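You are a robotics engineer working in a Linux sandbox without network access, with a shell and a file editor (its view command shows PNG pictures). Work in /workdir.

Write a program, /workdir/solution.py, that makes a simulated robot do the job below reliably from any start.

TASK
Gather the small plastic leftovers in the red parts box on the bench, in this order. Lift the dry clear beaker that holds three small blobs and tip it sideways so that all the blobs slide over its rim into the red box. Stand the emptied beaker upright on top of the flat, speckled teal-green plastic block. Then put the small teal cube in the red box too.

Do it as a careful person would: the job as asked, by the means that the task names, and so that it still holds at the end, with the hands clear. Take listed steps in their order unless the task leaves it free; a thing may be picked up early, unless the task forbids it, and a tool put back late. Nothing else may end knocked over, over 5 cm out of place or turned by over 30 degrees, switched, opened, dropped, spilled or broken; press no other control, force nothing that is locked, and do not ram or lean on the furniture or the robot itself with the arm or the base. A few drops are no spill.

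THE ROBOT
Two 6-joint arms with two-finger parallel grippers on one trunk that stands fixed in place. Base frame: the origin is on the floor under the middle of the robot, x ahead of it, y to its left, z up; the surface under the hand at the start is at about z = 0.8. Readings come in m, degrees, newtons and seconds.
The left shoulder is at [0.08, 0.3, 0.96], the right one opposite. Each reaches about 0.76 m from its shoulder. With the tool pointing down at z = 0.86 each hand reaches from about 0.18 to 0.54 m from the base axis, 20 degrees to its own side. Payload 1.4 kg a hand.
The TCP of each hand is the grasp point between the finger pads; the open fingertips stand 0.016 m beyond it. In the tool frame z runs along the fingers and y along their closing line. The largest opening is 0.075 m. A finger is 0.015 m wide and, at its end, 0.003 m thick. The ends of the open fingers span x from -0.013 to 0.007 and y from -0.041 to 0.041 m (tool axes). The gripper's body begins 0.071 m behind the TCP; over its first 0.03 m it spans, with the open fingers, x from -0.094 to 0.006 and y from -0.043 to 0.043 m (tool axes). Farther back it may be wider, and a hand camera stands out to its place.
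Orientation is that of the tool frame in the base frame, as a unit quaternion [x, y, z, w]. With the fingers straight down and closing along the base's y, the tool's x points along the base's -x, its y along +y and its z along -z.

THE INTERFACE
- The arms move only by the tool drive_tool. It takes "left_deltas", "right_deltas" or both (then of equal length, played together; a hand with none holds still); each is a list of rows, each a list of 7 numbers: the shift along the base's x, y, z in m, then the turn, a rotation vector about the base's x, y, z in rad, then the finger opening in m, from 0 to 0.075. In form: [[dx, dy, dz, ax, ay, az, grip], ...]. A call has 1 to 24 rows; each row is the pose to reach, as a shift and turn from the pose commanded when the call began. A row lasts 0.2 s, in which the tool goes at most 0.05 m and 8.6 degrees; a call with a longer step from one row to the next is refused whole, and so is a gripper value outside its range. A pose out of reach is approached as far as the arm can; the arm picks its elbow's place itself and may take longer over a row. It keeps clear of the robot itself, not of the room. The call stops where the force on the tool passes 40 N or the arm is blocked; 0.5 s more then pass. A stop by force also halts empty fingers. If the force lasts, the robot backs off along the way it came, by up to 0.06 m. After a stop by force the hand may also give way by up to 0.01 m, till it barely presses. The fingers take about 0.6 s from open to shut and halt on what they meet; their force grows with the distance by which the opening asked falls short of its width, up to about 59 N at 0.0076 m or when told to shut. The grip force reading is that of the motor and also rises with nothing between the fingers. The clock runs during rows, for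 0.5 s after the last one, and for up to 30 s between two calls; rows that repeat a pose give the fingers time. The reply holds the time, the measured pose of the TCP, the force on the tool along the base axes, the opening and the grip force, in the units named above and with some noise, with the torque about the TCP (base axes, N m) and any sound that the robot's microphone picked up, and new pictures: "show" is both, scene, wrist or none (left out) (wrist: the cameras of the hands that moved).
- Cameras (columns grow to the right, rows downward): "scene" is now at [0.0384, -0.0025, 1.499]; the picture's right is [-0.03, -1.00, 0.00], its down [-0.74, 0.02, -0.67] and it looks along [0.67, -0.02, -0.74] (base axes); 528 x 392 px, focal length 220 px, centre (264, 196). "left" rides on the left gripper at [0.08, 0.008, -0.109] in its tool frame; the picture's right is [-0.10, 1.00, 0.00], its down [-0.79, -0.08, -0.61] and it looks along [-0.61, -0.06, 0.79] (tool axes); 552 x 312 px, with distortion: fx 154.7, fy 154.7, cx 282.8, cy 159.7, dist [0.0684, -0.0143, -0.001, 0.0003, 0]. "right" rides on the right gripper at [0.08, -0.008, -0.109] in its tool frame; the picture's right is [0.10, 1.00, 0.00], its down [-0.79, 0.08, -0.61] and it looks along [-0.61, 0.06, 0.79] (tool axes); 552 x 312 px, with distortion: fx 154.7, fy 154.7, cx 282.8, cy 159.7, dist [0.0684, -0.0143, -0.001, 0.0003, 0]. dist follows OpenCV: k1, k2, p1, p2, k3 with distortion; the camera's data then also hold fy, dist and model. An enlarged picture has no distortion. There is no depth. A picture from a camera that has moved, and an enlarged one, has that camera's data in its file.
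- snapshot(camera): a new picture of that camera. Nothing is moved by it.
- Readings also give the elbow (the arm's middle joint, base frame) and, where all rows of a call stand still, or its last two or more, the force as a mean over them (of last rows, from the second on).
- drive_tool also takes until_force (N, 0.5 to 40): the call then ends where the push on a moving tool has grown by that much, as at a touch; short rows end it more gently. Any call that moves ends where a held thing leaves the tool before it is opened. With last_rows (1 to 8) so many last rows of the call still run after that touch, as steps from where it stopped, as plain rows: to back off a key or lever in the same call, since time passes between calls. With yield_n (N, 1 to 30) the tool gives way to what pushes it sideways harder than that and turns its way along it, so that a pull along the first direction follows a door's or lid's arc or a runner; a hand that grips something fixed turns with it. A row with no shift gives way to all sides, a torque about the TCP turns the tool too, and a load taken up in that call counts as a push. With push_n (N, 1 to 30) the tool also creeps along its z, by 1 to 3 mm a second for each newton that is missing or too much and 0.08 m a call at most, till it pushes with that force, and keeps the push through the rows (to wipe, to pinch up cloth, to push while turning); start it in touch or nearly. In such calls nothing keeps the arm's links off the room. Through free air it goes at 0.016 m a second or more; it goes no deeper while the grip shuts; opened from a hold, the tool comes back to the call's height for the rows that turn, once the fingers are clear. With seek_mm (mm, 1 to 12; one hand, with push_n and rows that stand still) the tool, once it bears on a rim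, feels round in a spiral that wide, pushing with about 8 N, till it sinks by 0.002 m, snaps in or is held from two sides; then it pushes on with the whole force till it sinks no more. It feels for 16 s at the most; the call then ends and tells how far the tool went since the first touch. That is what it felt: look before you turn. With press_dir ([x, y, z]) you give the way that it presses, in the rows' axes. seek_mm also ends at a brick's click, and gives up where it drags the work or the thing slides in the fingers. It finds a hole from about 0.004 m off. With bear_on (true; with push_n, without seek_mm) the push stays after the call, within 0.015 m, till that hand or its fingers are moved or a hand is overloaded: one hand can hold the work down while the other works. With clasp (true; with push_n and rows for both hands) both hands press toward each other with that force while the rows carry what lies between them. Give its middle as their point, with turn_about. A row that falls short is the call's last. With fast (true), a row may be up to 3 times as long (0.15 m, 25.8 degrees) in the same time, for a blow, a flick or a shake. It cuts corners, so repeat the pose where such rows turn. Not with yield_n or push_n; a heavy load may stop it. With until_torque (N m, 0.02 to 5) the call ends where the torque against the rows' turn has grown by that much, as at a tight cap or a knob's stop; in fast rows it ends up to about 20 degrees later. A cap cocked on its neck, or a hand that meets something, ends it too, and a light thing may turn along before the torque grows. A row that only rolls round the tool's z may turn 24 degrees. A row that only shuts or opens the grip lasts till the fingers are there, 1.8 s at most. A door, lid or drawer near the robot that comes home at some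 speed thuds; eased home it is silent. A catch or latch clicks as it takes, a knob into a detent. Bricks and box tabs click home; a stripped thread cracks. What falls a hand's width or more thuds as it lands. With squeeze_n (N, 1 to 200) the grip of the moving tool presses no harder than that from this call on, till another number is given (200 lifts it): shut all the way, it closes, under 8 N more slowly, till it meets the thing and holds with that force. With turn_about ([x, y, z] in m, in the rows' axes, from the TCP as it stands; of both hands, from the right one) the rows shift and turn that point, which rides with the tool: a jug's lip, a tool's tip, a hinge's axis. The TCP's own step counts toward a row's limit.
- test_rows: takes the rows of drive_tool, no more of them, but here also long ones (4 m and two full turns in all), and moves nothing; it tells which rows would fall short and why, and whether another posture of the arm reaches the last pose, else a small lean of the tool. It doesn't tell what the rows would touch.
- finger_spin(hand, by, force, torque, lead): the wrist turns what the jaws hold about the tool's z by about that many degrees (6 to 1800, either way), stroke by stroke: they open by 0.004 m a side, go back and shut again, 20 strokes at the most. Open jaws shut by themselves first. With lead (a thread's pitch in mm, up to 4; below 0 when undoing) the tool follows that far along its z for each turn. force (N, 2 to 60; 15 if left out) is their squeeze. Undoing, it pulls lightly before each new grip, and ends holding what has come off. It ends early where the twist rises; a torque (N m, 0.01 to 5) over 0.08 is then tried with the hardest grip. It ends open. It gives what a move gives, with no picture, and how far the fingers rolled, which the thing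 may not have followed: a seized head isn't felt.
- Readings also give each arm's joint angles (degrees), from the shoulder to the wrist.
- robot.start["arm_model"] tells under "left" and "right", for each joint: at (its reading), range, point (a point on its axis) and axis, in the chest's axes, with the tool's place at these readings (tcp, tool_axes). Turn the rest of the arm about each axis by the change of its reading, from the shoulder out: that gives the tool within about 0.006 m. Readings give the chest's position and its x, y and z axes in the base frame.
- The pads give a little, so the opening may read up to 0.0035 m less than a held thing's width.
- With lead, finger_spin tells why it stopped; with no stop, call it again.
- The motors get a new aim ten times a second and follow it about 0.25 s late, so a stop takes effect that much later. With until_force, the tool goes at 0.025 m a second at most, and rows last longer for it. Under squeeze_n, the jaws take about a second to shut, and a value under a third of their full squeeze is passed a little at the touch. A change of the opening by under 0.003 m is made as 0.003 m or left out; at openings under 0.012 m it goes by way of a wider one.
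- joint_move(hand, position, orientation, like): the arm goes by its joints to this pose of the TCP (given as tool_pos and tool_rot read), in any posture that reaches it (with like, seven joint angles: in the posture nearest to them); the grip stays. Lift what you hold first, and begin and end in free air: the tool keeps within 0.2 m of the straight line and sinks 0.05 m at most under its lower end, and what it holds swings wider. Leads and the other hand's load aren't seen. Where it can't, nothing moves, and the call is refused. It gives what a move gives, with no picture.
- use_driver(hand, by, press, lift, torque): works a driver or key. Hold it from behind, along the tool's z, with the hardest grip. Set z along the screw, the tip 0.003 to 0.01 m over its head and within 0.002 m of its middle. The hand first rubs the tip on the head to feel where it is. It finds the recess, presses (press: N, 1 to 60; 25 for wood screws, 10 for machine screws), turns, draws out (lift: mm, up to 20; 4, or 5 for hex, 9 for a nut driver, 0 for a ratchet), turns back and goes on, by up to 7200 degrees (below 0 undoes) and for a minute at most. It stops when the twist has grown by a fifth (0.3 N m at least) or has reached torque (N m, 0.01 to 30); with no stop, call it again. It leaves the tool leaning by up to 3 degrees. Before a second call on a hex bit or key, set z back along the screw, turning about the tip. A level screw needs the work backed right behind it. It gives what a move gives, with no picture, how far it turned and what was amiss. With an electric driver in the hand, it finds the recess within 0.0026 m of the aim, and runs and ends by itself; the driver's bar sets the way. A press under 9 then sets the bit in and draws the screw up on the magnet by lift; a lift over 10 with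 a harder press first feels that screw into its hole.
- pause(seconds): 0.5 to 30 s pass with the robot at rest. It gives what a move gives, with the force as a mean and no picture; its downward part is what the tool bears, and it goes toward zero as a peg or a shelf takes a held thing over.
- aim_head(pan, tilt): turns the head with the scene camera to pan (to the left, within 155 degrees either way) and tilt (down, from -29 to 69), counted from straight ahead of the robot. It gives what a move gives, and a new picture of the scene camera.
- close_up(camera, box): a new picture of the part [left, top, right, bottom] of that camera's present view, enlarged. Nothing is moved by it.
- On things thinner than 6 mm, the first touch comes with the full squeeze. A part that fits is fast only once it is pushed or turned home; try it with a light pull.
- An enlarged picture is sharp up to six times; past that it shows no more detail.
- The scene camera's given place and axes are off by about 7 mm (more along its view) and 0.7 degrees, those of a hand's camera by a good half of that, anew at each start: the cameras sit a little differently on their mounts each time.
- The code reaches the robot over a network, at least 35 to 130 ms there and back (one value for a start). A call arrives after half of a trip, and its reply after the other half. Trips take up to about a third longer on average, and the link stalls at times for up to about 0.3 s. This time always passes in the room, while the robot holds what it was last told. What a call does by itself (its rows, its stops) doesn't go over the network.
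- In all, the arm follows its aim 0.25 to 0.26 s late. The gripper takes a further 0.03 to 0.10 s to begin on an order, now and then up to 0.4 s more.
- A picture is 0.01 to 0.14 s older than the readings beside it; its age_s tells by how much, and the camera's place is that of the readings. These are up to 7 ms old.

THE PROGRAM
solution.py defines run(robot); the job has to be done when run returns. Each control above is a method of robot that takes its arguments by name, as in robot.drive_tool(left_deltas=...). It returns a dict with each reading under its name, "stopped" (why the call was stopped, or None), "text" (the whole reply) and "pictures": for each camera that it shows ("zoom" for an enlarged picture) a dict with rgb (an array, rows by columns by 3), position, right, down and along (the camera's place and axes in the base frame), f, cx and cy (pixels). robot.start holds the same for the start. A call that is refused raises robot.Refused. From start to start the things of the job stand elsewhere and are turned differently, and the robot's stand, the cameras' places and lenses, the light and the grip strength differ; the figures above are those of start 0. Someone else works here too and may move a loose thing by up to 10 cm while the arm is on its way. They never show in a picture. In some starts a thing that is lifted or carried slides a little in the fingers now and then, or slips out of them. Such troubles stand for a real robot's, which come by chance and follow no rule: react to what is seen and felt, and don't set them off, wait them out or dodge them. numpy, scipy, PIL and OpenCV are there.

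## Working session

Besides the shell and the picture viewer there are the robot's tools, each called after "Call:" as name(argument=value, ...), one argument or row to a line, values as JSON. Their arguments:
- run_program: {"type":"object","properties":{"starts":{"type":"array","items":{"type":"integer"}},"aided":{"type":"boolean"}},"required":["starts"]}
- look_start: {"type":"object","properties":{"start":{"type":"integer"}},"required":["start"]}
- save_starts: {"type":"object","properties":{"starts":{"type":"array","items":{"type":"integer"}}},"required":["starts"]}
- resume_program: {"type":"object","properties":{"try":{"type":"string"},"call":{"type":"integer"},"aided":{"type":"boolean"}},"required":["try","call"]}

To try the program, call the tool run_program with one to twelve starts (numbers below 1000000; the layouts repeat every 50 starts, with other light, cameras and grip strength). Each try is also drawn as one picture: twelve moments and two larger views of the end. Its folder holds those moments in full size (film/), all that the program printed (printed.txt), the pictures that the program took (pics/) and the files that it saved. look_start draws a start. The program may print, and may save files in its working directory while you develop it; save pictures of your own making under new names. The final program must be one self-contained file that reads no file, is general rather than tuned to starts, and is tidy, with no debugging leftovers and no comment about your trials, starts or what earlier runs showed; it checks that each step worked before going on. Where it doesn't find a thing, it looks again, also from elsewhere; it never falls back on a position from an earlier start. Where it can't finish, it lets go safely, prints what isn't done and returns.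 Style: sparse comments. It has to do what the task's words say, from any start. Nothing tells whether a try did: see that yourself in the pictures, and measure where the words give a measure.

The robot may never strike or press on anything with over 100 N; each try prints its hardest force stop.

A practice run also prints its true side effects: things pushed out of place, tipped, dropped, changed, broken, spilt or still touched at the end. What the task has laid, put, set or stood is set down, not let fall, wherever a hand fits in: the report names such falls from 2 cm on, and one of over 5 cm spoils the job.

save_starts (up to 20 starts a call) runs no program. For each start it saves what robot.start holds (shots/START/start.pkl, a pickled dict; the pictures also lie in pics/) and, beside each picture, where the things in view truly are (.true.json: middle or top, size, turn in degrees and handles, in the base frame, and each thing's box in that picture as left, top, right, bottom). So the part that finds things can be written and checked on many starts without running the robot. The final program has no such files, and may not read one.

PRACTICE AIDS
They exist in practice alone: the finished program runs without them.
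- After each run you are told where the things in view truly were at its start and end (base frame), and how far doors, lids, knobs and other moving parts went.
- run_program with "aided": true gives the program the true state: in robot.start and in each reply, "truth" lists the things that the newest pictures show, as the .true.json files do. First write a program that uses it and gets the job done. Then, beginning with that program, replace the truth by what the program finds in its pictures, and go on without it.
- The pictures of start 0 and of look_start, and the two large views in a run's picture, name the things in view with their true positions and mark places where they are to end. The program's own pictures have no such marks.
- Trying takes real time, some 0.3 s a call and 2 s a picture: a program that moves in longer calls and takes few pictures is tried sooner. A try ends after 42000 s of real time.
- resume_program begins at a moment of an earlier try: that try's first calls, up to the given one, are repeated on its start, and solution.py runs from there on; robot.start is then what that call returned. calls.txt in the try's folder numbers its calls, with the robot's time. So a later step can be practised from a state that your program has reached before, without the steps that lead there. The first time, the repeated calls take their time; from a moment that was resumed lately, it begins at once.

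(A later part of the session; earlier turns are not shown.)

```bash
cd /workdir && cat src/c_belief.py src/d_plan.py
```

```text
# ---------------------------------------------------------------- estimation

JOINT_SD = [0.7, 1.7, 1.7, 2.7, 1.7, 2.7]
MOUNT_SD = [0.35] * 3 + [0.003] * 3
LOCAL_SD = [0.3] * 3 + [0.002] * 3
FOUND_SD = [0.02, 0.02, 10.0]
PRIOR_SD = {"scene": [0.5] * 3 + [0.006] * 3, "blur": [0.4], **{name: FOUND_SD for name in THINGS},
            **{f"{hand} {part}": sd for hand in SIDE
               for part, sd in (("joints", JOINT_SD), ("mount", MOUNT_SD), ("local", LOCAL_SD))}}


class Belief:
    """Gaussian estimate of the things' poses and of how far the cameras and hands are from their readings.

    A hand's error is a set of joint offsets plus a local remainder that fades as the arm moves on.
    """

    def __init__(self):
        ends = np.cumsum([len(sd) for sd in PRIOR_SD.values()])
        self.index = {key: np.arange(end - len(sd), end) for (key, sd), end in zip(PRIOR_SD.items(), ends)}
        self.x = np.zeros(ends[-1])
        self.P = np.diag(np.concatenate(list(PRIOR_SD.values())) ** 2)
        self.posture = {}
        self.beaker_base = 0.0

    def __getitem__(self, key):
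        return self.x[self.index[key]]

    def foot(self, name):
        return placed((name == "beaker") * self.beaker_base * UP, self[name])

    def fade(self, key, kept):
        i = self.index[key]
        self.x[i] *= kept
        self.P[i] *= kept
        self.P[:, i] *= kept
        self.P[i, i] += (1 - kept ** 2) * np.square(PRIOR_SD[key])

    def restart(self, key, value):
        self.fade(key, 0.0)
        self.x[self.index[key]] = value

    def doubt_hands(self):
        for hand in SIDE:
            self.fade(hand + " local", 0.0)
            self.fade(hand + " joints", 0.8)

    def loosen(self, name, sd):
        i = self.index[name]
        self.P[i, i] += np.square([sd, sd, 300 * sd])

    def true_pose(self, hand, p, R):
        local = self[hand + " local"]
        p, R = forward(hand, joints(hand, p, R) + self[hand + " joints"])
        return p + local[3:], turn(local[:3]) @ R

    def read_joints(self, hand, p, R):
        local = self[hand + " local"]
        return joints(hand, p - local[3:], turn(-local[:3]) @ R) - self[hand + " joints"]

    def aim(self, view):
        """Corrects the view's camera; returns the true pose of its hand."""
        position, axes = view.given
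        if view.camera == "scene":
            view.position, view.axes = position + self["scene"][3:], turn(self["scene"][:3]) @ axes
            return None
        (p0, R0), mount = view.tool, self[view.camera + " mount"]
        p, R = self.true_pose(view.camera, p0, R0)
        view.position, view.axes = p + R @ (R0.T @ (position - p0) + mount[3:]), R @ turn(mount[:3]) @ R0.T @ axes
        return p, R

    def pixels(self, view, marks):
        tool = self.aim(view)
        return np.concatenate([view.project(tool[0] + points @ tool[1].T if name == "fingers"
                                            else placed(points, self[name])) for name, points, *_ in marks])

    def jacobian(self, view, marks):
        camera = ["scene"] if view.camera == "scene" else [f"{view.camera} {k}" for k in ("joints", "mount", "local")]
        uv = self.pixels(view, marks)
        J = np.zeros(uv.shape + self.x.shape)
        for key in camera + [mark[0] for mark in marks if mark[0] in THINGS]:
            for i, sd in zip(self.index[key], PRIOR_SD[key]):
                self.x[i] += 1e-3 * sd
                J[..., i] = (self.pixels(view, marks) - uv) / (1e-3 * sd)
                self.x[i] -= 1e-3 * sd
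        self.aim(view)
        return uv, J

    def marks(self, view, names):
        """For each thing in the picture: its name, points on its contours, their normals, and pixels per metre."""
        tool, marks = self.aim(view), []
        for name in names:
            if name == "fingers":
                t = np.linspace(0.12, 0.92, 7)[:, None, None]
                points = (FINGER_EDGES[:, 0] * (1 - t) + FINGER_EDGES[:, 1] * t).reshape(-1, 3)
                tangents = np.tile(FINGER_EDGES[:, 1] - FINGER_EDGES[:, 0], (len(t), 1))
                points, tangents = np.r_[points, points * [1, -1, 1]], np.r_[tangents, tangents * [-1, 1, -1]]
                origin, R = tool
            else:
                origin, R = placed(np.zeros(3), self[name]), turn(self[name][2] * UP)
                if name == "beaker":
                    radial = heading(np.arange(25.0, 336.0, 7.5))
                    points, tangents = RIM_RADIUS * radial + (self.beaker_base + RIM) * UP, np.cross(UP, radial)
                    if view.position[2] - BENCH - RIM < 0.4 * length((view.position - origin)[:2]):
                        continue
                else:
                    points, tangents = view.outline(name, self[name])
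            world = origin + points @ R.T
            image = view.score.get(name, view.grey)
            shown = np.isfinite(view.at(image, world)) & (view.depth(world) > 0.03) if len(world) else []
            if np.sum(shown) >= 4:
                marks.append((name, points[shown], view.normals(world[shown], tangents[shown] @ R.T),
                              view.f / np.median(view.depth(world[shown]))))
        return marks

    def offsets(self, view, mark, reach):
        name, _, normals, scale = mark
        uv = self.pixels(view, [mark])
        if name == "beaker":
            return view.ridges(uv, normals, reach, 1.2 + 0.001 * scale)
        return view.edges(name, uv, normals, reach)

    def search(self, view, names):
        """Moves the estimate to the sample of its own spread that lays the silhouettes best on their colours."""
        marks = self.marks(view, [name for name in names if name in SHAPE])
        if not marks:
            return
        uv, J = self.jacobian(view, marks)
        L = np.linalg.cholesky(self.P)
        basis, size, ways = np.linalg.svd((J @ L).reshape(-1, len(L)), full_matrices=False)
        if size[0] < 2 * np.sqrt(len(uv)):
            return
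        ends = np.cumsum([0] + [len(mark[1]) for mark in marks])
        rng, mean, spread = np.random.default_rng(0), np.zeros(6), 1.5 * np.eye(6)
        for blur in (4.0, 3.0, 2.0, 1.5):
            z = rng.multivariate_normal(mean, spread, 2000)
            moved = uv + (z @ (basis[:, :6] * size[:6]).T).reshape(len(z), -1, 2)
            gain = -0.3 * (z ** 2).sum(1)
            for (name, _, normals, _), a, b in zip(marks, ends, ends[1:]):
                score = cv2.GaussianBlur(view.score[name], (0, 0), blur)
                inner, outer = [sample(score, moved[:, a:b] + k * blur * normals) for k in (-1.5, 1.5)]
                gain += np.nansum(inner - outer, 1)
            best = z[np.argsort(-gain)[:40]]
            mean, spread = best.mean(0), 1.5 * np.cov(best.T)
        self.x = self.x + L @ (mean @ ways[:6])

    def absorb(self, view, names):
        """Updates the estimate with the contours of these things in the view."""
        self.fade("blur", 0.0)
        if view.camera != "scene":
            q = joints(view.camera, *view.tool)
            self.fade(view.camera + " local", np.exp(-0.05 - length(q - self.posture.get(view.camera, q)) / 60))
            self.posture[view.camera] = q
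        prior, prior_weight = self.x.copy(), np.linalg.inv(self.P)
        self.search(view, names)
        weight = prior_weight
        for reach in (10, 7, 5, 4, 3, 2, 2):
            marks = [mark for mark in self.marks(view, names) if mark[0] != "beaker" or reach <= 5]
            if not marks:
                continue
            uv, J = self.jacobian(view, marks)
            J = np.einsum("pk,pkn->pn", np.concatenate([mark[2] for mark in marks]), J)
            blur = np.concatenate([np.full(len(mark[1]), mark[0] != "beaker") for mark in marks])
            J[:, self.index["blur"][0]] = blur
            offsets = [self.offsets(view, mark, reach) for mark in marks]
            sd = np.concatenate([np.full(len(o), np.hypot(0.3, 0.0003 * mark[3])) for o, mark in zip(offsets, marks)])
            share = np.concatenate([np.isfinite(o) / (1 + np.isfinite(o).sum() / 25) for o in offsets])
            miss, step = np.nan_to_num(np.concatenate(offsets)) - blur * self["blur"], np.zeros(len(prior))
            for tolerance in np.linspace(reach / 2, reach / 6, 4):
                w = share / sd ** 2 / (1 + ((miss - J @ step) / np.maximum(1.5 * sd, tolerance)) ** 2)
                weight = prior_weight + (J.T * w) @ J
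                step = np.linalg.solve(weight, J.T @ (w * miss) - prior_weight @ (self.x - prior))
            self.x = self.x + step
        P = np.linalg.inv(weight)
        self.P = (P + P.T) / 2
        self.aim(view)

    def agreement(self, view, names):
        """For each thing in view: the share of its contour that is confirmed, and the share that shows bare bench."""
        shares = {}
        for mark in self.marks(view, names):
            name, points, normals, scale = mark
            confirmed = np.abs(self.offsets(view, mark, 3)) < 1.0 + 0.0008 * scale
            inner = self.pixels(view, [mark]) - (2 + 0.002 * scale) * normals
            bare = sample(view.wood, inner) > 0.5 if name in SHAPE else np.zeros(1)
            shares[name] = confirmed.mean(), bare.mean(), len(points)
        return shares


# ---------------------------------------------------------------- planning

CELL = 0.0025
MAP = grid([0.5, 0.0, BENCH], 0.6, CELL)
LEVELS = (0.012, 0.025, 0.038, 0.06, 0.095, 0.12)
INNER = np.array([0.064, 0.089])
AWKWARD, UNFIT = 60, 1000
CAMERA_AT, CAMERA_TILT = np.array([0.08, 0.0, -0.109]), 37.6
CUBE_AT, RELEASE_OPENING = 0.006, 0.04

# The TCP's place and the fingers' downward slope in the beaker's frame, whose x is where the fingers point.
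Hold = namedtuple("Hold", "at pitch")
HOLDS = [Hold(np.array([-0.002, 0.0, height]), pitch)
         for pitch, height in ((20, 0.076), (23, 0.071), (26, 0.066), (32, 0.062), (38, 0.062), (46, 0.062))]
# The beaker's lip stays at a point while it tips by angle toward way, which is counted from the fingers' yaw.
Pour = namedtuple("Pour", "lip yaw way angle")


def gripper_spheres(opening):
    """Rows of x, y, z and radius in the tool frame that cover the fingers, the body and the camera."""
    spheres = [[0.088, 0, -0.118, 0.02], [0.055, 0, -0.138, 0.018], [0.02, 0, -0.148, 0.018],
               [-0.044, 0, -0.125, 0.038], [-0.044, 0, -0.166, 0.038]]
    for s in (-1, 1):
        spheres += [[x, s * 0.022, -0.088, 0.024] for x in (-0.016, -0.072)]
        for z, flare, count in ((0.013, 0.001, 2), (0.0, 0.003, 2), (-0.015, 0.006, 3), (-0.032, 0.013, 3),
                                (-0.05, 0.021, 4), (-0.068, 0.034, 4)):
            spheres += [[x, s * (opening / 2 + flare), z, 0.003] for x in np.linspace(0.004, 0.95 * z - 0.024, count)]
    return np.array(spheres)


def beaker_spheres(hold):
    points = (cylinder(RADIUS - 0.002, (0.003, 0.048, 0.092)) - hold.at) @ tool_frame(0.0, hold.pitch)
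    return np.c_[points, np.full(len(points), 0.003)]


def has_slid(before, after):
    return length(after.at - before.at) > 0.006 or abs(after.pitch - before.pitch) > 5


def footprint(pose, size, margin=0.0):
    return np.all(np.abs(unplaced(MAP, pose)[..., :2]) < np.asarray(size[:2]) / 2 + margin, -1)


class Room:
    """Distances to the bench and to a map of the heights that stand on it."""

    def __init__(self, heights):
        self.fields = [(top, CELL * cv2.distanceTransform((heights <= low + 1e-6).astype(np.uint8), cv2.DIST_L2, 5))
                       for low, top in zip((0.004,) + LEVELS, LEVELS) if heights.max() > low + 1e-6]

    def distance(self, points, bench=True):
        cell = np.clip(np.rint((points[..., :2] - MAP[0, 0, :2]) / CELL).astype(int), 0, len(MAP) - 1)
        height = points[..., 2] - BENCH
        nearest = np.where(bench, height, 1.0)
        for top, field in self.fields:
            nearest = np.minimum(nearest, np.hypot(field[cell[..., 0], cell[..., 1]], np.maximum(height - top, 0)))
        return nearest

    def clearance(self, hand, p, R, spheres, bench=True):
        points = p[..., None, :] + spheres[:, :3] @ np.swapaxes(R, -1, -2)
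        arm = np.array([[0, 1, 0], [0, 0.5, 0.5], [0.25, 0.75, 0], [0.5, 0.5, 0]]) @ links(hand, joints(hand, p, R))
        gaps = self.distance(points, bench | (spheres[:, 3] > 0.01)) - spheres[:, 3]
        return np.minimum(gaps.min(-1), self.distance(arm).min(-1) - 0.045)


def shortfall(value, least, good):
    """Cost of a margin: nothing above good, 4 at least, and prohibitive below it."""
    return 4 * (np.maximum(good - value, 0) / (good - least)) ** 2 + UNFIT * (value < least)


def strain(belief, hand, p, R):
    q = belief.read_joints(hand, p, R)
    room = np.minimum(q - JOINT_LO, JOINT_HI - q)
    return (shortfall(room[..., :5].min(-1), 3, 12) + shortfall(room[..., 5], 1.5, 3)
            + shortfall(np.minimum(q[..., 2], joints(hand, p, R)[..., 2]), 27, 60))


def cheapest(cost, extra, count=400):
    """Index and cost of the best candidate; extra prices only the most promising ones."""
    order = np.argsort(cost)[:count]
    total = cost[order] + extra(order)
    return order[total.argmin()], total.min()


def stand_off(p, yaw):
    return p - 0.062 * heading(yaw) + 0.028 * UP


def upright(foot, yaw, hold, lean=0.0):
    """Tool pose that holds the beaker standing at foot, or leaning ahead on the edge of its bottom."""
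    lift = np.multiply.outer(RADIUS * np.abs(np.sin(np.radians(lean))), UP)
    return foot + lift + apply(tool_frame(yaw, lean - 90), hold.at), tool_frame(yaw, hold.pitch + lean)


def plan_grasp(belief, room, hand, hold, foot, spout=None, leans=(0,)):
    """Cost, yaw and lean of the hand that closes round a beaker at foot, or sets it down there."""
    dyaw, lean = combinations(np.arange(-80, 81, 4), leans)
    yaw = azimuth(foot - shoulder(hand)) + dyaw
    p, R = upright(foot, yaw, hold, lean)
    path = np.stack([p, (p + stand_off(p, yaw)) / 2, stand_off(p, yaw), stand_off(p, yaw) + 0.06 * UP])
    R = np.broadcast_to(R, path.shape + (3,))
    cost = strain(belief, hand, path, R).max(0) + (dyaw / 40) ** 2 + (lean / 2.5) ** 2
    cost += shortfall(room.clearance(hand, path, R, gripper_spheres(OPEN)).min(0), 0.007, 0.025)
    if spout is not None:
        cost += shortfall(np.abs((spout - yaw) % 180 - 90), 22, 38)
    return cost.min(), yaw[cost.argmin()], lean[cost.argmin()]


def tipped(pour, hold, angle):
    """Tool pose at this stage of the pour; while the beaker is nearer upright, it is higher and farther back."""
    angle = np.asarray(angle, float)[..., None]
    beaker = turn(np.multiply.outer(pour.yaw, UP)) @ turn(angle * heading(pour.way + 90))
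    lip = pour.lip + np.maximum(88 - angle, 0) / 33 * (0.045 * UP - 0.02 * heading(pour.yaw))
    return lip + apply(beaker, hold.at - RADIUS * heading(pour.way) - RIM * UP), beaker @ tool_frame(0.0, hold.pitch)


def passage(hold, way):
    """How far the gripper keeps from the line along which the blobs leave the rim and fall."""
    spheres = gripper_spheres(2 * RADIUS)
    points = hold.at + spheres[:, :3] @ tool_frame(0.0, hold.pitch).T
    beyond = points[:, 2] - RIM
    inward = 0.028 + 10 * np.maximum(beyond, 0) ** 2 - heading(way) @ points.T
    gaps = np.sqrt((heading(way + 90) @ points.T) ** 2 + np.maximum(inward, 0) ** 2 + np.minimum(beyond, 0) ** 2)
    return (gaps - spheres[:, 3]).min(-1)


def plan_pour(belief, room, hand, hold):
    """Cost and course of a pour that lands well inside the box and passes clear of the lower finger."""
    box, ways = belief["box"], np.arange(-100.0, 101.0, 10.0)
    x, y, yaw, way, z, angle = combinations(
        np.linspace(-0.048, 0.048, 7), np.linspace(-0.072, 0.072, 9),
        azimuth(np.append(box[:2], 0) - shoulder(hand)) + np.arange(-100, 101, 10), ways,
        np.arange(0.09, 0.16, 0.016), (120, 130))
    flight = 0.055 * heading(yaw + way - box[2])[:, :2]
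    margin = (INNER - np.maximum(np.abs(np.c_[x, y]), np.abs(np.c_[x, y] + flight))).min(1)
    cost = shortfall(margin, 0.012, 0.045) + ((z - 0.085) / 0.04) ** 2 + (130 - angle) / 4
    cost += np.interp(way, ways, np.minimum(shortfall(passage(hold, ways), 0.008, 0.02), AWKWARD))
    pour = Pour(placed(np.c_[x, y, z], box), yaw, way, angle)
    spheres = np.r_[gripper_spheres(OPEN), beaker_spheres(hold)]

    def crowding(p, R):
        return shortfall(room.clearance(hand, p, R, spheres), 0.012, 0.028)

    def effort(p, R):
        return strain(belief, hand, p, R)

    for price, stages, count in ((effort, [130], len(cost)), (effort, [35, 62, 88], 20000), (crowding, [130], 6000),
                                 (crowding, [35, 62, 88], 1500)):
        keep = np.argsort(cost)[:min(count, max(1, np.sum(cost < UNFIT)))]
        pour = Pour(*[part[keep] for part in pour])
        cost = cost[keep] + np.max([price(*tipped(pour, hold, np.minimum(a, pour.angle))) for a in stages], 0)
    return cost.min(), Pour(*[part[cost.argmin()] for part in pour])


def plan_look(belief, room, hand, target, yaw, pitch, distance, spheres, aside=0):
    """A pose near this yaw and pitch whose camera sees the target from about that far, past the fingers."""
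    dyaw, dpitch, far, below, aside = combinations(np.arange(-60, 61, 15), np.arange(-24, 25, 8),
                                                   distance * np.array([1.0, 1.15, 1.3, 1.5, 1.8]),
                                                   [14, 22, 29, 35], np.unique([-aside, aside]))
    R = tool_frame(yaw + dyaw, pitch + dpitch)
    slope = pitch + dpitch - CAMERA_TILT + below
    sight = tool_frame(yaw + dyaw + aside, slope)[..., 2]
    p = target - far[:, None] * sight - R @ CAMERA_AT
    cost = (dyaw / 25) ** 2 + (dpitch / 12) ** 2 + 8 * (far / distance - 1) ** 2 + ((below - 24) / 10) ** 2
    lowest = (p[:, None] + spheres[:, :3] @ np.swapaxes(R, 1, 2))[..., 2].min(1) - BENCH
    cost += strain(belief, hand, p, R) + shortfall(lowest, 0.075, 0.125) + (np.maximum(38 - slope, 0) / 4) ** 2
    i = np.argmin(cost + shortfall(room.clearance(hand, p, R, spheres), 0.025, 0.045))
    return p[i], R[i]


def plan_pick(belief, room, hand):
    """Cost, pose and opening of the hand that closes on two faces of the cube."""
    cube, plans = belief["cube"], []
    face, skew, pitch, back, height = combinations(cube[2] + np.arange(0, 360, 90), np.arange(-24, 25, 12),
                                                   np.arange(40, 111, 7), (-0.004, 0.002, 0.007, 0.012), (0.021, 0.028))
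    R = tool_frame(face + skew, pitch)
    p = placed(np.outer(height, UP), cube) - (back + CUBE_AT * np.cos(np.radians(pitch)))[:, None] * heading(face + skew)
    path, R = np.stack([p, p + 0.03 * UP, p + 0.07 * UP]), np.stack([R] * 3)
    cost = strain(belief, hand, path, R).max(0) + (belief.read_joints(hand, p, R[0])[:, 5] / 90) ** 2
    cost += ((pitch - 75) / 25) ** 2 + (skew / 8) ** 2 + ((back - 0.002) / 0.005) ** 2 + 600 * (height - 0.021)
    width = SIZE["cube"][0] * np.sqrt(2) * np.sin(np.radians(45 + np.abs(skew)))
    for opening in (0.055, 0.046, 0.04, 0.034):
        i, total = cheapest(cost + shortfall((opening - width) / 2, 0.004, 0.014), lambda i: shortfall(
            room.clearance(hand, path[:, i], R[:, i], gripper_spheres(opening), bench=False).min(0), 0.002, 0.018), 2000)
        plans.append((total, p[i], R[0, i], opening))
    return min(plans, key=lambda plan: plan[0])


def plan_stow(belief, room, hand, cube):
    """Cost and pose of the hand that sets the cube (its corners in the tool frame) on a free part of the floor."""
    box = belief["box"]
    radial = azimuth(np.append(box[:2], 0) - shoulder(hand))
    x, y, lift, yaw, pitch = combinations(np.linspace(-0.045, 0.045, 10), np.linspace(-0.07, 0.07, 15),
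                                          (0, 0.007, 0.014, 0.024), radial + np.arange(-75, 76, 15),
                                          np.arange(35, 91, 7))
    R = tool_frame(yaw, pitch)
    corners = cube @ np.swapaxes(R, 1, 2)
    p = placed(np.c_[x, y, BOX_FLOOR + lift - corners[..., 2].min(1)], box) - corners.mean(1) * [1, 1, 0]
    beside = room.distance(placed(np.c_[x, y, BOX_FLOOR + lift + 0.008], box), bench=False) - 0.016
    cost = shortfall(beside, 0.002, 0.014) + 600 * lift + ((pitch - 75) / 40) ** 2
    path, R = np.stack([p, p + 0.035 * UP, p + 0.085 * UP]), np.stack([R] * 3)
    cost += strain(belief, hand, path, R).max(0)
    spheres = gripper_spheres(RELEASE_OPENING)
    i, cost = cheapest(cost, lambda i: shortfall(room.clearance(hand, path[:, i], R[:, i], spheres, bench=False).min(0),
                                                 0.003, 0.016), 3000)
    return cost, p[i], R[0, i]
```

```bash
cd /workdir && cat src/e_arm.py; sed -n 1,270p src/f_job.py
```

```text
# ---------------------------------------------------------------- motion

PARKED = np.array([-25.0, -10.0, 95.0, 65.0, 90.0, 0.0])
ROW_SHIFT, ROW_TURN, ROW_JOINTS = 0.04, 7.0, np.array([5.0, 4.0, 4.5, 7.0, 7.0, 7.0])
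FRICTION = np.array([0.12, 0.7, 0.45, 0.38, 0.26, 0.18])


class Setback(Exception):
    """A step did not work out; the job goes on from a fresh survey."""


class Arm:
    """Moves one hand to true poses. Every move starts from the measured pose."""

    def __init__(self, job, hand):
        self.job, self.belief, self.hand = job, job.belief, hand
        self.grip = OPEN
        self.command, self.sag = self.posture(), np.zeros(6)

    def reading(self, key):
        return self.job.readings[f"{self.hand}_{key}"]

    def read_pose(self):
        return np.array(self.reading("tool_pos"), float), Rotation.from_quat(self.reading("tool_rot")).as_matrix()

    def posture(self):
        return joints(self.hand, *self.read_pose())

    def pose(self):
        return self.belief.true_pose(self.hand, *self.read_pose())

    def send(self, rows, goal, **options):
        reply = self.job.robot.drive_tool(**{self.hand + "_deltas": rows}, **options)
        self.job.readings.update(reply)
        self.command = goal
        if reply["stopped"] or np.abs(goal - self.posture()).max() > 7:
            self.command = self.posture()
            raise Setback(f"the {self.hand} arm did not finish its move ({reply['stopped'] or 'it fell short'})")

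    def commands(self, path):
        """Joint commands that lead each joint by its friction, so that the readings follow the path."""
        leads = [self.command - path[0]]
        self.sag = np.clip(self.sag, leads[0] - FRICTION, leads[0] + FRICTION)
        for step in np.diff(path, axis=0):
            leads.append(np.clip(leads[-1] + 7 * step, self.sag - FRICTION, self.sag + FRICTION))
        return path + leads

    def play(self, path, pace=1.0, rest=1):
        """Runs through a dense list of joint readings."""
        path = self.commands(np.r_[[self.posture()], np.clip(path, JOINT_LO + [1, 1, 10, 1, 1, 0], JOINT_HI)])
        p, R = forward(self.hand, path)
        steps = np.max([length(np.diff(p, axis=0)) / ROW_SHIFT, length(turn_between(R[:-1], R[1:])) / ROW_TURN,
                        np.abs(np.diff(path, axis=0) / ROW_JOINTS).max(1)], 0)
        clock = np.r_[0, np.cumsum(steps + 1e-9)] / pace
        ticks = np.r_[np.linspace(0, clock[-1], int(np.ceil(clock[-1])) + 1), [clock[-1]] * rest]
        path = np.stack([np.interp(ticks, clock, joint) for joint in path.T], 1)
        p, R = forward(self.hand, path)
        for first in range(0, len(p) - 1, 24):
            part = slice(first + 1, first + 25)
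            rows = np.c_[p[part] - p[first], np.radians(turn_between(R[first], R[part]))]
            self.send([[*row, self.grip] for row in rows.tolist()], path[part][-1])

    def follow(self, p, R, **options):
        self.play(self.belief.read_joints(self.hand, p, R), **options)

    def line(self, p, R=None, **options):
        p0, R0 = self.pose()
        t = np.linspace(0, 1, 41)[1:, None]
        self.follow(p0 + t * (p - p0), turn(t * turn_between(R0, R0 if R is None else R)) @ R0, **options)

    def settle(self, p, R, tolerance):
        """Takes up what the soft joints lag; the tolerance is ahead, sideways and upward of the fingers."""
        side = R[:, 1] * [1, 1, 0] / length(R[:2, 1])
        for _ in range(3):
            now, turned = self.pose()
            miss = np.abs(np.stack([np.cross(side, UP), side, UP]) @ (p - now))
            if np.all(miss < tolerance) and length(turn_between(turned, R)) < 1.5:
                return
            self.line(p, R, pace=0.3, rest=2)
        if length(self.pose()[0] - p) > 0.012:
            raise Setback(f"the {self.hand} hand does not get to its place")

    def swing(self, goal, room, spheres, **options):
        """Goes to these joint readings, arching over what stands in the way."""
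        t = np.linspace(0, 1, 61)[:, None]
        straight = self.posture() * (1 - t) + goal * t
        arch = np.minimum(1, 5 * np.minimum(t, 1 - t)) * [0, -1, 0, 1, 0, 0]
        paths = np.clip(straight + np.array([0, 4, 8, 14, 20, 28])[:, None, None] * arch, JOINT_LO, JOINT_HI)
        clear = room.clearance(self.hand, *self.belief.true_pose(self.hand, *forward(self.hand, paths)), spheres)
        needed = np.minimum(0.04, np.minimum(clear[0, 0] + 0.15 * t, clear[0, -1] + 0.15 * (1 - t)) - 0.004)[:, 0]
        self.play(paths[np.argmax(np.minimum(clear - needed, 0).min(1)), 1:], **options)

    def travel(self, p, R, room, spheres, **options):
        self.swing(self.belief.read_joints(self.hand, p, R), room, spheres, **options)

    def rise(self, height):
        """Lifts the hand to this height, drawing it in where the reach asks for that."""
        p, R = self.pose()
        if p[2] < height:
            back = np.arange(0, 0.1, 0.01)
            goals = p + (height - p[2]) * UP - back[:, None] * heading(azimuth(p - shoulder(self.hand)))
            cost = strain(self.belief, self.hand, goals, np.broadcast_to(R, (len(back), 3, 3))) + 100 * back
            self.line(goals[cost.argmin()], pace=0.6)

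    def lower(self, p, R, step=0.005):
        """Goes down over p in short steps until the hand stays behind because its load is borne."""
        while (height := self.pose()[0][2]) > p[2] - 0.035:
            self.line(np.append(p[:2], height - step), R, pace=0.1, rest=2)
            if height - self.pose()[0][2] < 0.35 * step:
                return
        raise Setback(f"the {self.hand} hand finds nothing to set its load on")

    def set_grip(self, opening, **options):
        self.grip = opening
        self.send([[0.0] * 6 + [opening]] * 5, self.command, **options)
        self.sag = np.zeros(6)


# ---------------------------------------------------------------- the job

BOX_MAP = grid(np.zeros(3), 0.1, CELL)
HELD_GAP = {"beaker": (0.06, 0.0735), "cube": (0.018, 0.037)}
ROUNDS, POURS = 14, 3


class Job:
    def __init__(self, robot):
        self.robot, self.readings = robot, dict(robot.start)
        self.belief = Belief()
        self.arms = {hand: Arm(self, hand) for hand in SIDE}
        self.gains = {camera: white_balance(picture) for camera, picture in robot.start["pictures"].items()}
        self.wide = {camera: self.as_view(picture, camera) for camera, picture in robot.start["pictures"].items()}
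        self.standing = []
        self.clutter = np.zeros(MAP.shape[:2])
        self.contents = np.full(BOX_MAP.shape[:2], 0.036)
        self.arm = self.held = self.taken_at = self.hold = self.first_hold = self.cube = None
        self.pours = 0
        self.poured = self.stood = self.stowed = False

    # Looking

    def as_view(self, picture, camera):
        return View(picture, camera, self.arms[camera].read_pose() if camera in SIDE else None, self.gains[camera])

    def snapshot(self, camera):
        view = self.wide[camera] = self.as_view(self.robot.snapshot(camera=camera)["pictures"][camera], camera)
        self.belief.aim(view)
        return view

    def close_up(self, camera, point, spread):
        """An enlarged view round the point; spread is the tangent of half its width."""
        wide = self.wide[camera]
        if camera in SIDE:
            p, R = self.arms[camera].pose()
            p0, R0 = self.belief.aim(wide)
            point = p0 + R0 @ R.T @ (point - p)
        else:
            self.belief.aim(wide)
        rows, columns = wide.grey.shape
        half = np.clip(spread * wide.f, columns / 12, columns / 2) * np.array([1, rows / columns])
        uv = np.clip(wide.project(point), half, [columns, rows] - half)
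        reply = self.robot.close_up(camera=camera, box=np.r_[uv - half, uv + half].tolist())
        view = self.as_view(reply["pictures"]["zoom"], camera)
        self.belief.aim(view)
        return view

    def overviews(self):
        """Views of the whole bench: the head as it stands, the head turned, and then each free hand."""
        middle = np.array([0.52, 0.0, BENCH + 0.03])
        yield self.close_up("scene", middle, 0.45)
        for pan, spread in ((20, 0.45), (-20, 0.45), (0, 0.6)):
            reply = self.robot.aim_head(pan=pan, tilt=55)
            self.wide["scene"] = self.as_view(reply["pictures"]["scene"], "scene")
            self.belief.fade("scene", 0.7)
            yield self.close_up("scene", middle + [0, pan / 150, 0], spread)
        for hand, arm in self.arms.items():
            if self.held is None or arm is not self.arm:
                spheres = gripper_spheres(OPEN)
                pose = plan_look(self.belief, self.room(), hand, middle, -35 * SIDE[hand], 75, 0.4, spheres)
                arm.travel(*pose, self.room(), spheres, rest=4)
                view = self.snapshot(hand)
                self.belief.absorb(view, self.standing)
                arm.swing(PARKED, self.room(), spheres)
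                yield view

    def find_beaker(self, view):
        """The beaker is known by its blobs, or once it has been tipped by where it left the hand."""
        rims, self.belief.beaker_base = [], 0.0
        if self.poured and "block" in self.standing:
            rims = [p for _, p in find_rims(view, self.belief["block"], 0.1, BENCH + BLOCK_TOP + RIM)
                    if over(p, "block", self.belief["block"])]
            self.belief.beaker_base = BLOCK_TOP if rims else 0.0
        if not self.poured:
            rims = [p for _, p in find_rims(view, [0.52, 0.0], 0.42, BENCH + RIM)
                    if within_reach(p) and blob_area(view, p - RIM * UP) > 15]
        if self.pours and not rims:
            rims = [p for strength, p in find_rims(view, self.belief["beaker"], 0.2, BENCH + RIM)
                    if within_reach(p) and strength > 0.1]
        return [p * [1, 1, 0] for p in rims]

    def find(self, view, name):
        if name == "beaker":
            return self.find_beaker(view)
        poses = find_solids(view, name)
        if name == "cube":
            for other in ("box", "block"):
                poses = [p for p in poses if other in self.standing and not over(p, other, self.belief[other], 0.005)]
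        return poses

    def survey(self):
        """Finds anew every thing that stands on the bench."""
        wanted = [name for name in THINGS if name != self.held and not (name == "cube" and self.stowed)]
        self.standing = []
        for view in self.overviews():
            for name in wanted:
                if name not in self.standing and (poses := self.find(view, name)):
                    self.belief.restart(name, poses[0])
                    self.standing.append(name)
            self.belief.absorb(view, self.standing)
            if view.camera == "scene":
                self.map_clutter(view)
            if len(self.standing) == len(wanted):
                break
        else:
            raise Setback("cannot find the " + " and the ".join(n for n in wanted if n not in self.standing))
        self.contents[:] = 0.036
        view = self.close_up("scene", self.belief.foot("box") + 0.03 * UP, 0.2)
        self.belief.absorb(view, self.standing)
        self.map_contents(view)
        self.stood = False
        if "beaker" in wanted:
            view = self.close_up("scene", self.belief.foot("beaker") + 0.05 * UP, 0.0)
            self.belief.absorb(view, self.standing)
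            foot = self.belief.foot("beaker")
            self.belief.x[self.belief.index["beaker"][2]] = find_spout(view, foot + RIM * UP)
            self.stood = self.belief.beaker_base > 0 and over(foot, "block", self.belief["block"], -0.018)

    def map_clutter(self, view):
        known = np.maximum(view.wood, np.maximum(view.score["box"], view.score["block"]))
        low, high = [view.at(known, MAP + z * UP) > 0.4 for z in (0.0, 0.025)]
        on_bench = np.maximum.accumulate(cv2.blur(low.astype(np.float32), (9, 9)) > 0.9, 0)
        other = cv2.morphologyEx((~low & ~high & on_bench).astype(np.uint8), cv2.MORPH_OPEN, np.ones((7, 7), np.uint8))
        back = max([self.belief[name][0] for name in self.standing], default=0.6) + 0.1
        self.clutter = cv2.dilate(other, np.ones((3, 3), np.uint8)) * np.where(MAP[..., 0] > back, 0.12, 0.036)

    def map_contents(self, view):
        """Carves the space in the box down wherever the view shows red behind it."""
        r, g, b = cv2.split(view.chroma)
        red = ((r - g > 0.25) & (g - b < 0.075)).astype(np.float32)
        eye = unplaced(view.position, self.belief["box"])
        for z, height in ((0.03, 0.025), (0.018, 0.012), (0.008, 0.0)):
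            points = BOX_MAP + z * UP
            at_lip = points + (eye - points) * (SIZE["box"][2] - z) / (eye[2] - z)
            free = np.all(np.abs(at_lip[..., :2]) < INNER + 0.006, -1)
            free &= view.at(red, placed(points, self.belief["box"])) > 0.5
            self.contents[free] = np.minimum(self.contents[free], height)

    def room(self, *without):
        heights = self.clutter.copy()
        for name in self.standing:
            if name in SIZE and name not in without:
                heights[footprint(self.belief[name], SIZE[name])] = SIZE[name][2]
        if "box" in self.standing:
            inside = footprint(self.belief["box"], 2 * INNER + 0.006)
            cell = np.rint((unplaced(MAP[inside], self.belief["box"]) - BOX_MAP[0, 0]) / CELL).astype(int)
            heights[inside] = cv2.medianBlur(self.contents.astype(np.float32), 3)[cell[:, 0], cell[:, 1]]
        if "beaker" in self.standing and "beaker" not in without:
            heights[length((MAP - self.belief.foot("beaker"))[..., :2]) < 0.039] = self.belief.beaker_base + RIM
        return Room(heights)

    def held_beaker(self):
        """Foot and axes of the beaker in the hand."""
        p, R = self.arm.pose()
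        axes = R @ tool_frame(0.0, self.hold.pitch).T
        return p - axes @ self.hold.at, axes

    def measure_hold(self, view):
        """Follows the beaker's slides in the fingers."""
        foot, axes, clarity = fit_glass(view, *self.held_beaker(), (0.005, 0.001, 0.007), (0.7, 7))
        p, R = self.arm.pose()
        if clarity > 0.3:
            self.hold = Hold((p - foot) @ axes * [1, 0, 1], -np.degrees(np.arcsin(R[:, 2] @ axes[:, 2])))

    def look(self, target, must_show=True):
        """Refines the estimate with the working hand's camera and makes sure that nothing has been moved."""
        self.check_hold()
        for name in self.standing:
            self.belief.loosen(name, 0.001 if name == target else 0.0003)
        view = self.snapshot(self.arm.hand)
        foot, axes = self.belief.foot("beaker"), np.eye(3)
        if self.held == "beaker":
            self.measure_hold(view)
            foot, axes = self.held_beaker()
        view.veil(view.dark_parts() | view.cover(foot + cylinder(0.04, (-0.003, 0.1)) @ axes.T))
        self.belief.absorb(view, self.standing + ["fingers"] * (self.arm.grip == OPEN))
        shares = self.belief.agreement(view, self.standing)
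        for name, (confirmed, bare, count) in shares.items():
            if bare > confirmed / 2 and bare * count > 5 or name == target and count > 12 and confirmed < 0.35:
                raise Setback(f"the {name} is not where it was")
        if must_show and target not in shares:
            raise Setback(f"the {target} does not show")
        return view

    def look_at(self, target, point, yaw, pitch, distance):
        room = self.room()
        pose = plan_look(self.belief, room, self.arm.hand, point, yaw, pitch, distance, self.load(),
                         aside=38 * (self.held == "beaker"))
        self.arm.travel(*pose, room, self.load(), rest=4)
        return self.look(target)

    def take_bearings(self):
        """A first look from high up, which tells how far this hand is from its readings."""
        point = self.belief.foot("box") + 0.03 * UP
        point[:2] = (point[:2] + np.mean([self.belief[name][:2] for name in self.standing], 0)) / 2
        return self.look_at("box", point, azimuth(point - shoulder(self.arm.hand)), 72, 0.34)

    # Handling

    def load(self):
        """Spheres round the working hand and what it holds."""
        if self.held == "beaker":
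            return np.r_[gripper_spheres(OPEN), beaker_spheres(self.hold)]
        if self.held == "cube":
            return np.r_[gripper_spheres(SIZE["cube"][0]), [[0, 0, CUBE_AT, 0.018]]]
        return gripper_spheres(self.arm.grip)

    def holds(self, name):
        return HELD_GAP[name][0] < self.arm.reading("finger_gap") < HELD_GAP[name][1]

    def check_hold(self):
        if self.held and not self.holds(self.held):
            raise Setback(f"the {self.held} has slipped out")

    def grasp(self, name, force):
        opening = self.arm.grip
        self.arm.set_grip(0.0, squeeze_n=force)
        if not self.holds(name):
            self.arm.set_grip(opening)
            return False
        self.held, self.taken_at = name, self.arm.pose()
        self.standing.remove(name)
        return True

    def set_down(self, p, R):
        """From close above, stands what is held where the hand's pose is about p, lets go and draws away."""
        arm, name = self.arm, self.held
        arm.line(p + 0.016 * UP, R, pace=0.2, rest=2)
        arm.settle(p + 0.016 * UP, R, (0.003, 0.003, 0.006))
        meant = self.held_beaker()[0] if name == "beaker" else None
        arm.lower(p, R)
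        self.check_hold()
        if name == "beaker":
            self.measure_hold(self.snapshot(arm.hand))
            foot, axes = self.held_beaker()
            if length((foot - meant)[:2]) > 0.012 or axes[2, 2] < np.cos(np.radians(15)):
                raise Setback("the beaker has slid on the way down")
            self.belief.restart(name, foot * [1, 1, 0])
        self.held = None
        arm.set_grip(OPEN if name == "beaker" else RELEASE_OPENING)
        if name == "beaker":
            self.back_off(arm.pose()[0], azimuth(R[:, 2]))
        else:
            arm.line(arm.pose()[0] + 0.08 * UP, R, pace=0.3)

    def back_off(self, p, yaw):
        self.arm.line(p - 0.03 * heading(yaw) + 0.006 * UP, pace=0.2)
        self.arm.line(stand_off(p, yaw) - 0.012 * heading(yaw), pace=0.4)

    def stand_aside(self):
        for arm in self.arms.values():
            goal = PARKED.copy()
            if arm is self.arm and self.held == "beaker":
                goal[1:4] = [-20, 115, self.hold.pitch - 5]
            if np.abs(arm.posture() - goal).max() > 8:
                arm.rise(BENCH + 0.18)
                arm.swing(goal, self.room(), self.load() if arm is self.arm else gripper_spheres(OPEN))
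            if arm.grip != OPEN and not (arm is self.arm and self.held):
                arm.set_grip(OPEN)

    # The beaker

    def plan_beaker(self, hands):
        """The best hand, hold and yaw for the grasp, with the pour and the way to the block in mind."""
        room, top = self.room("beaker"), self.belief.foot("block") + BLOCK_TOP * UP
        foot, spout = self.belief.foot("beaker"), self.belief["beaker"][2]
        least, best = UNFIT, None
```

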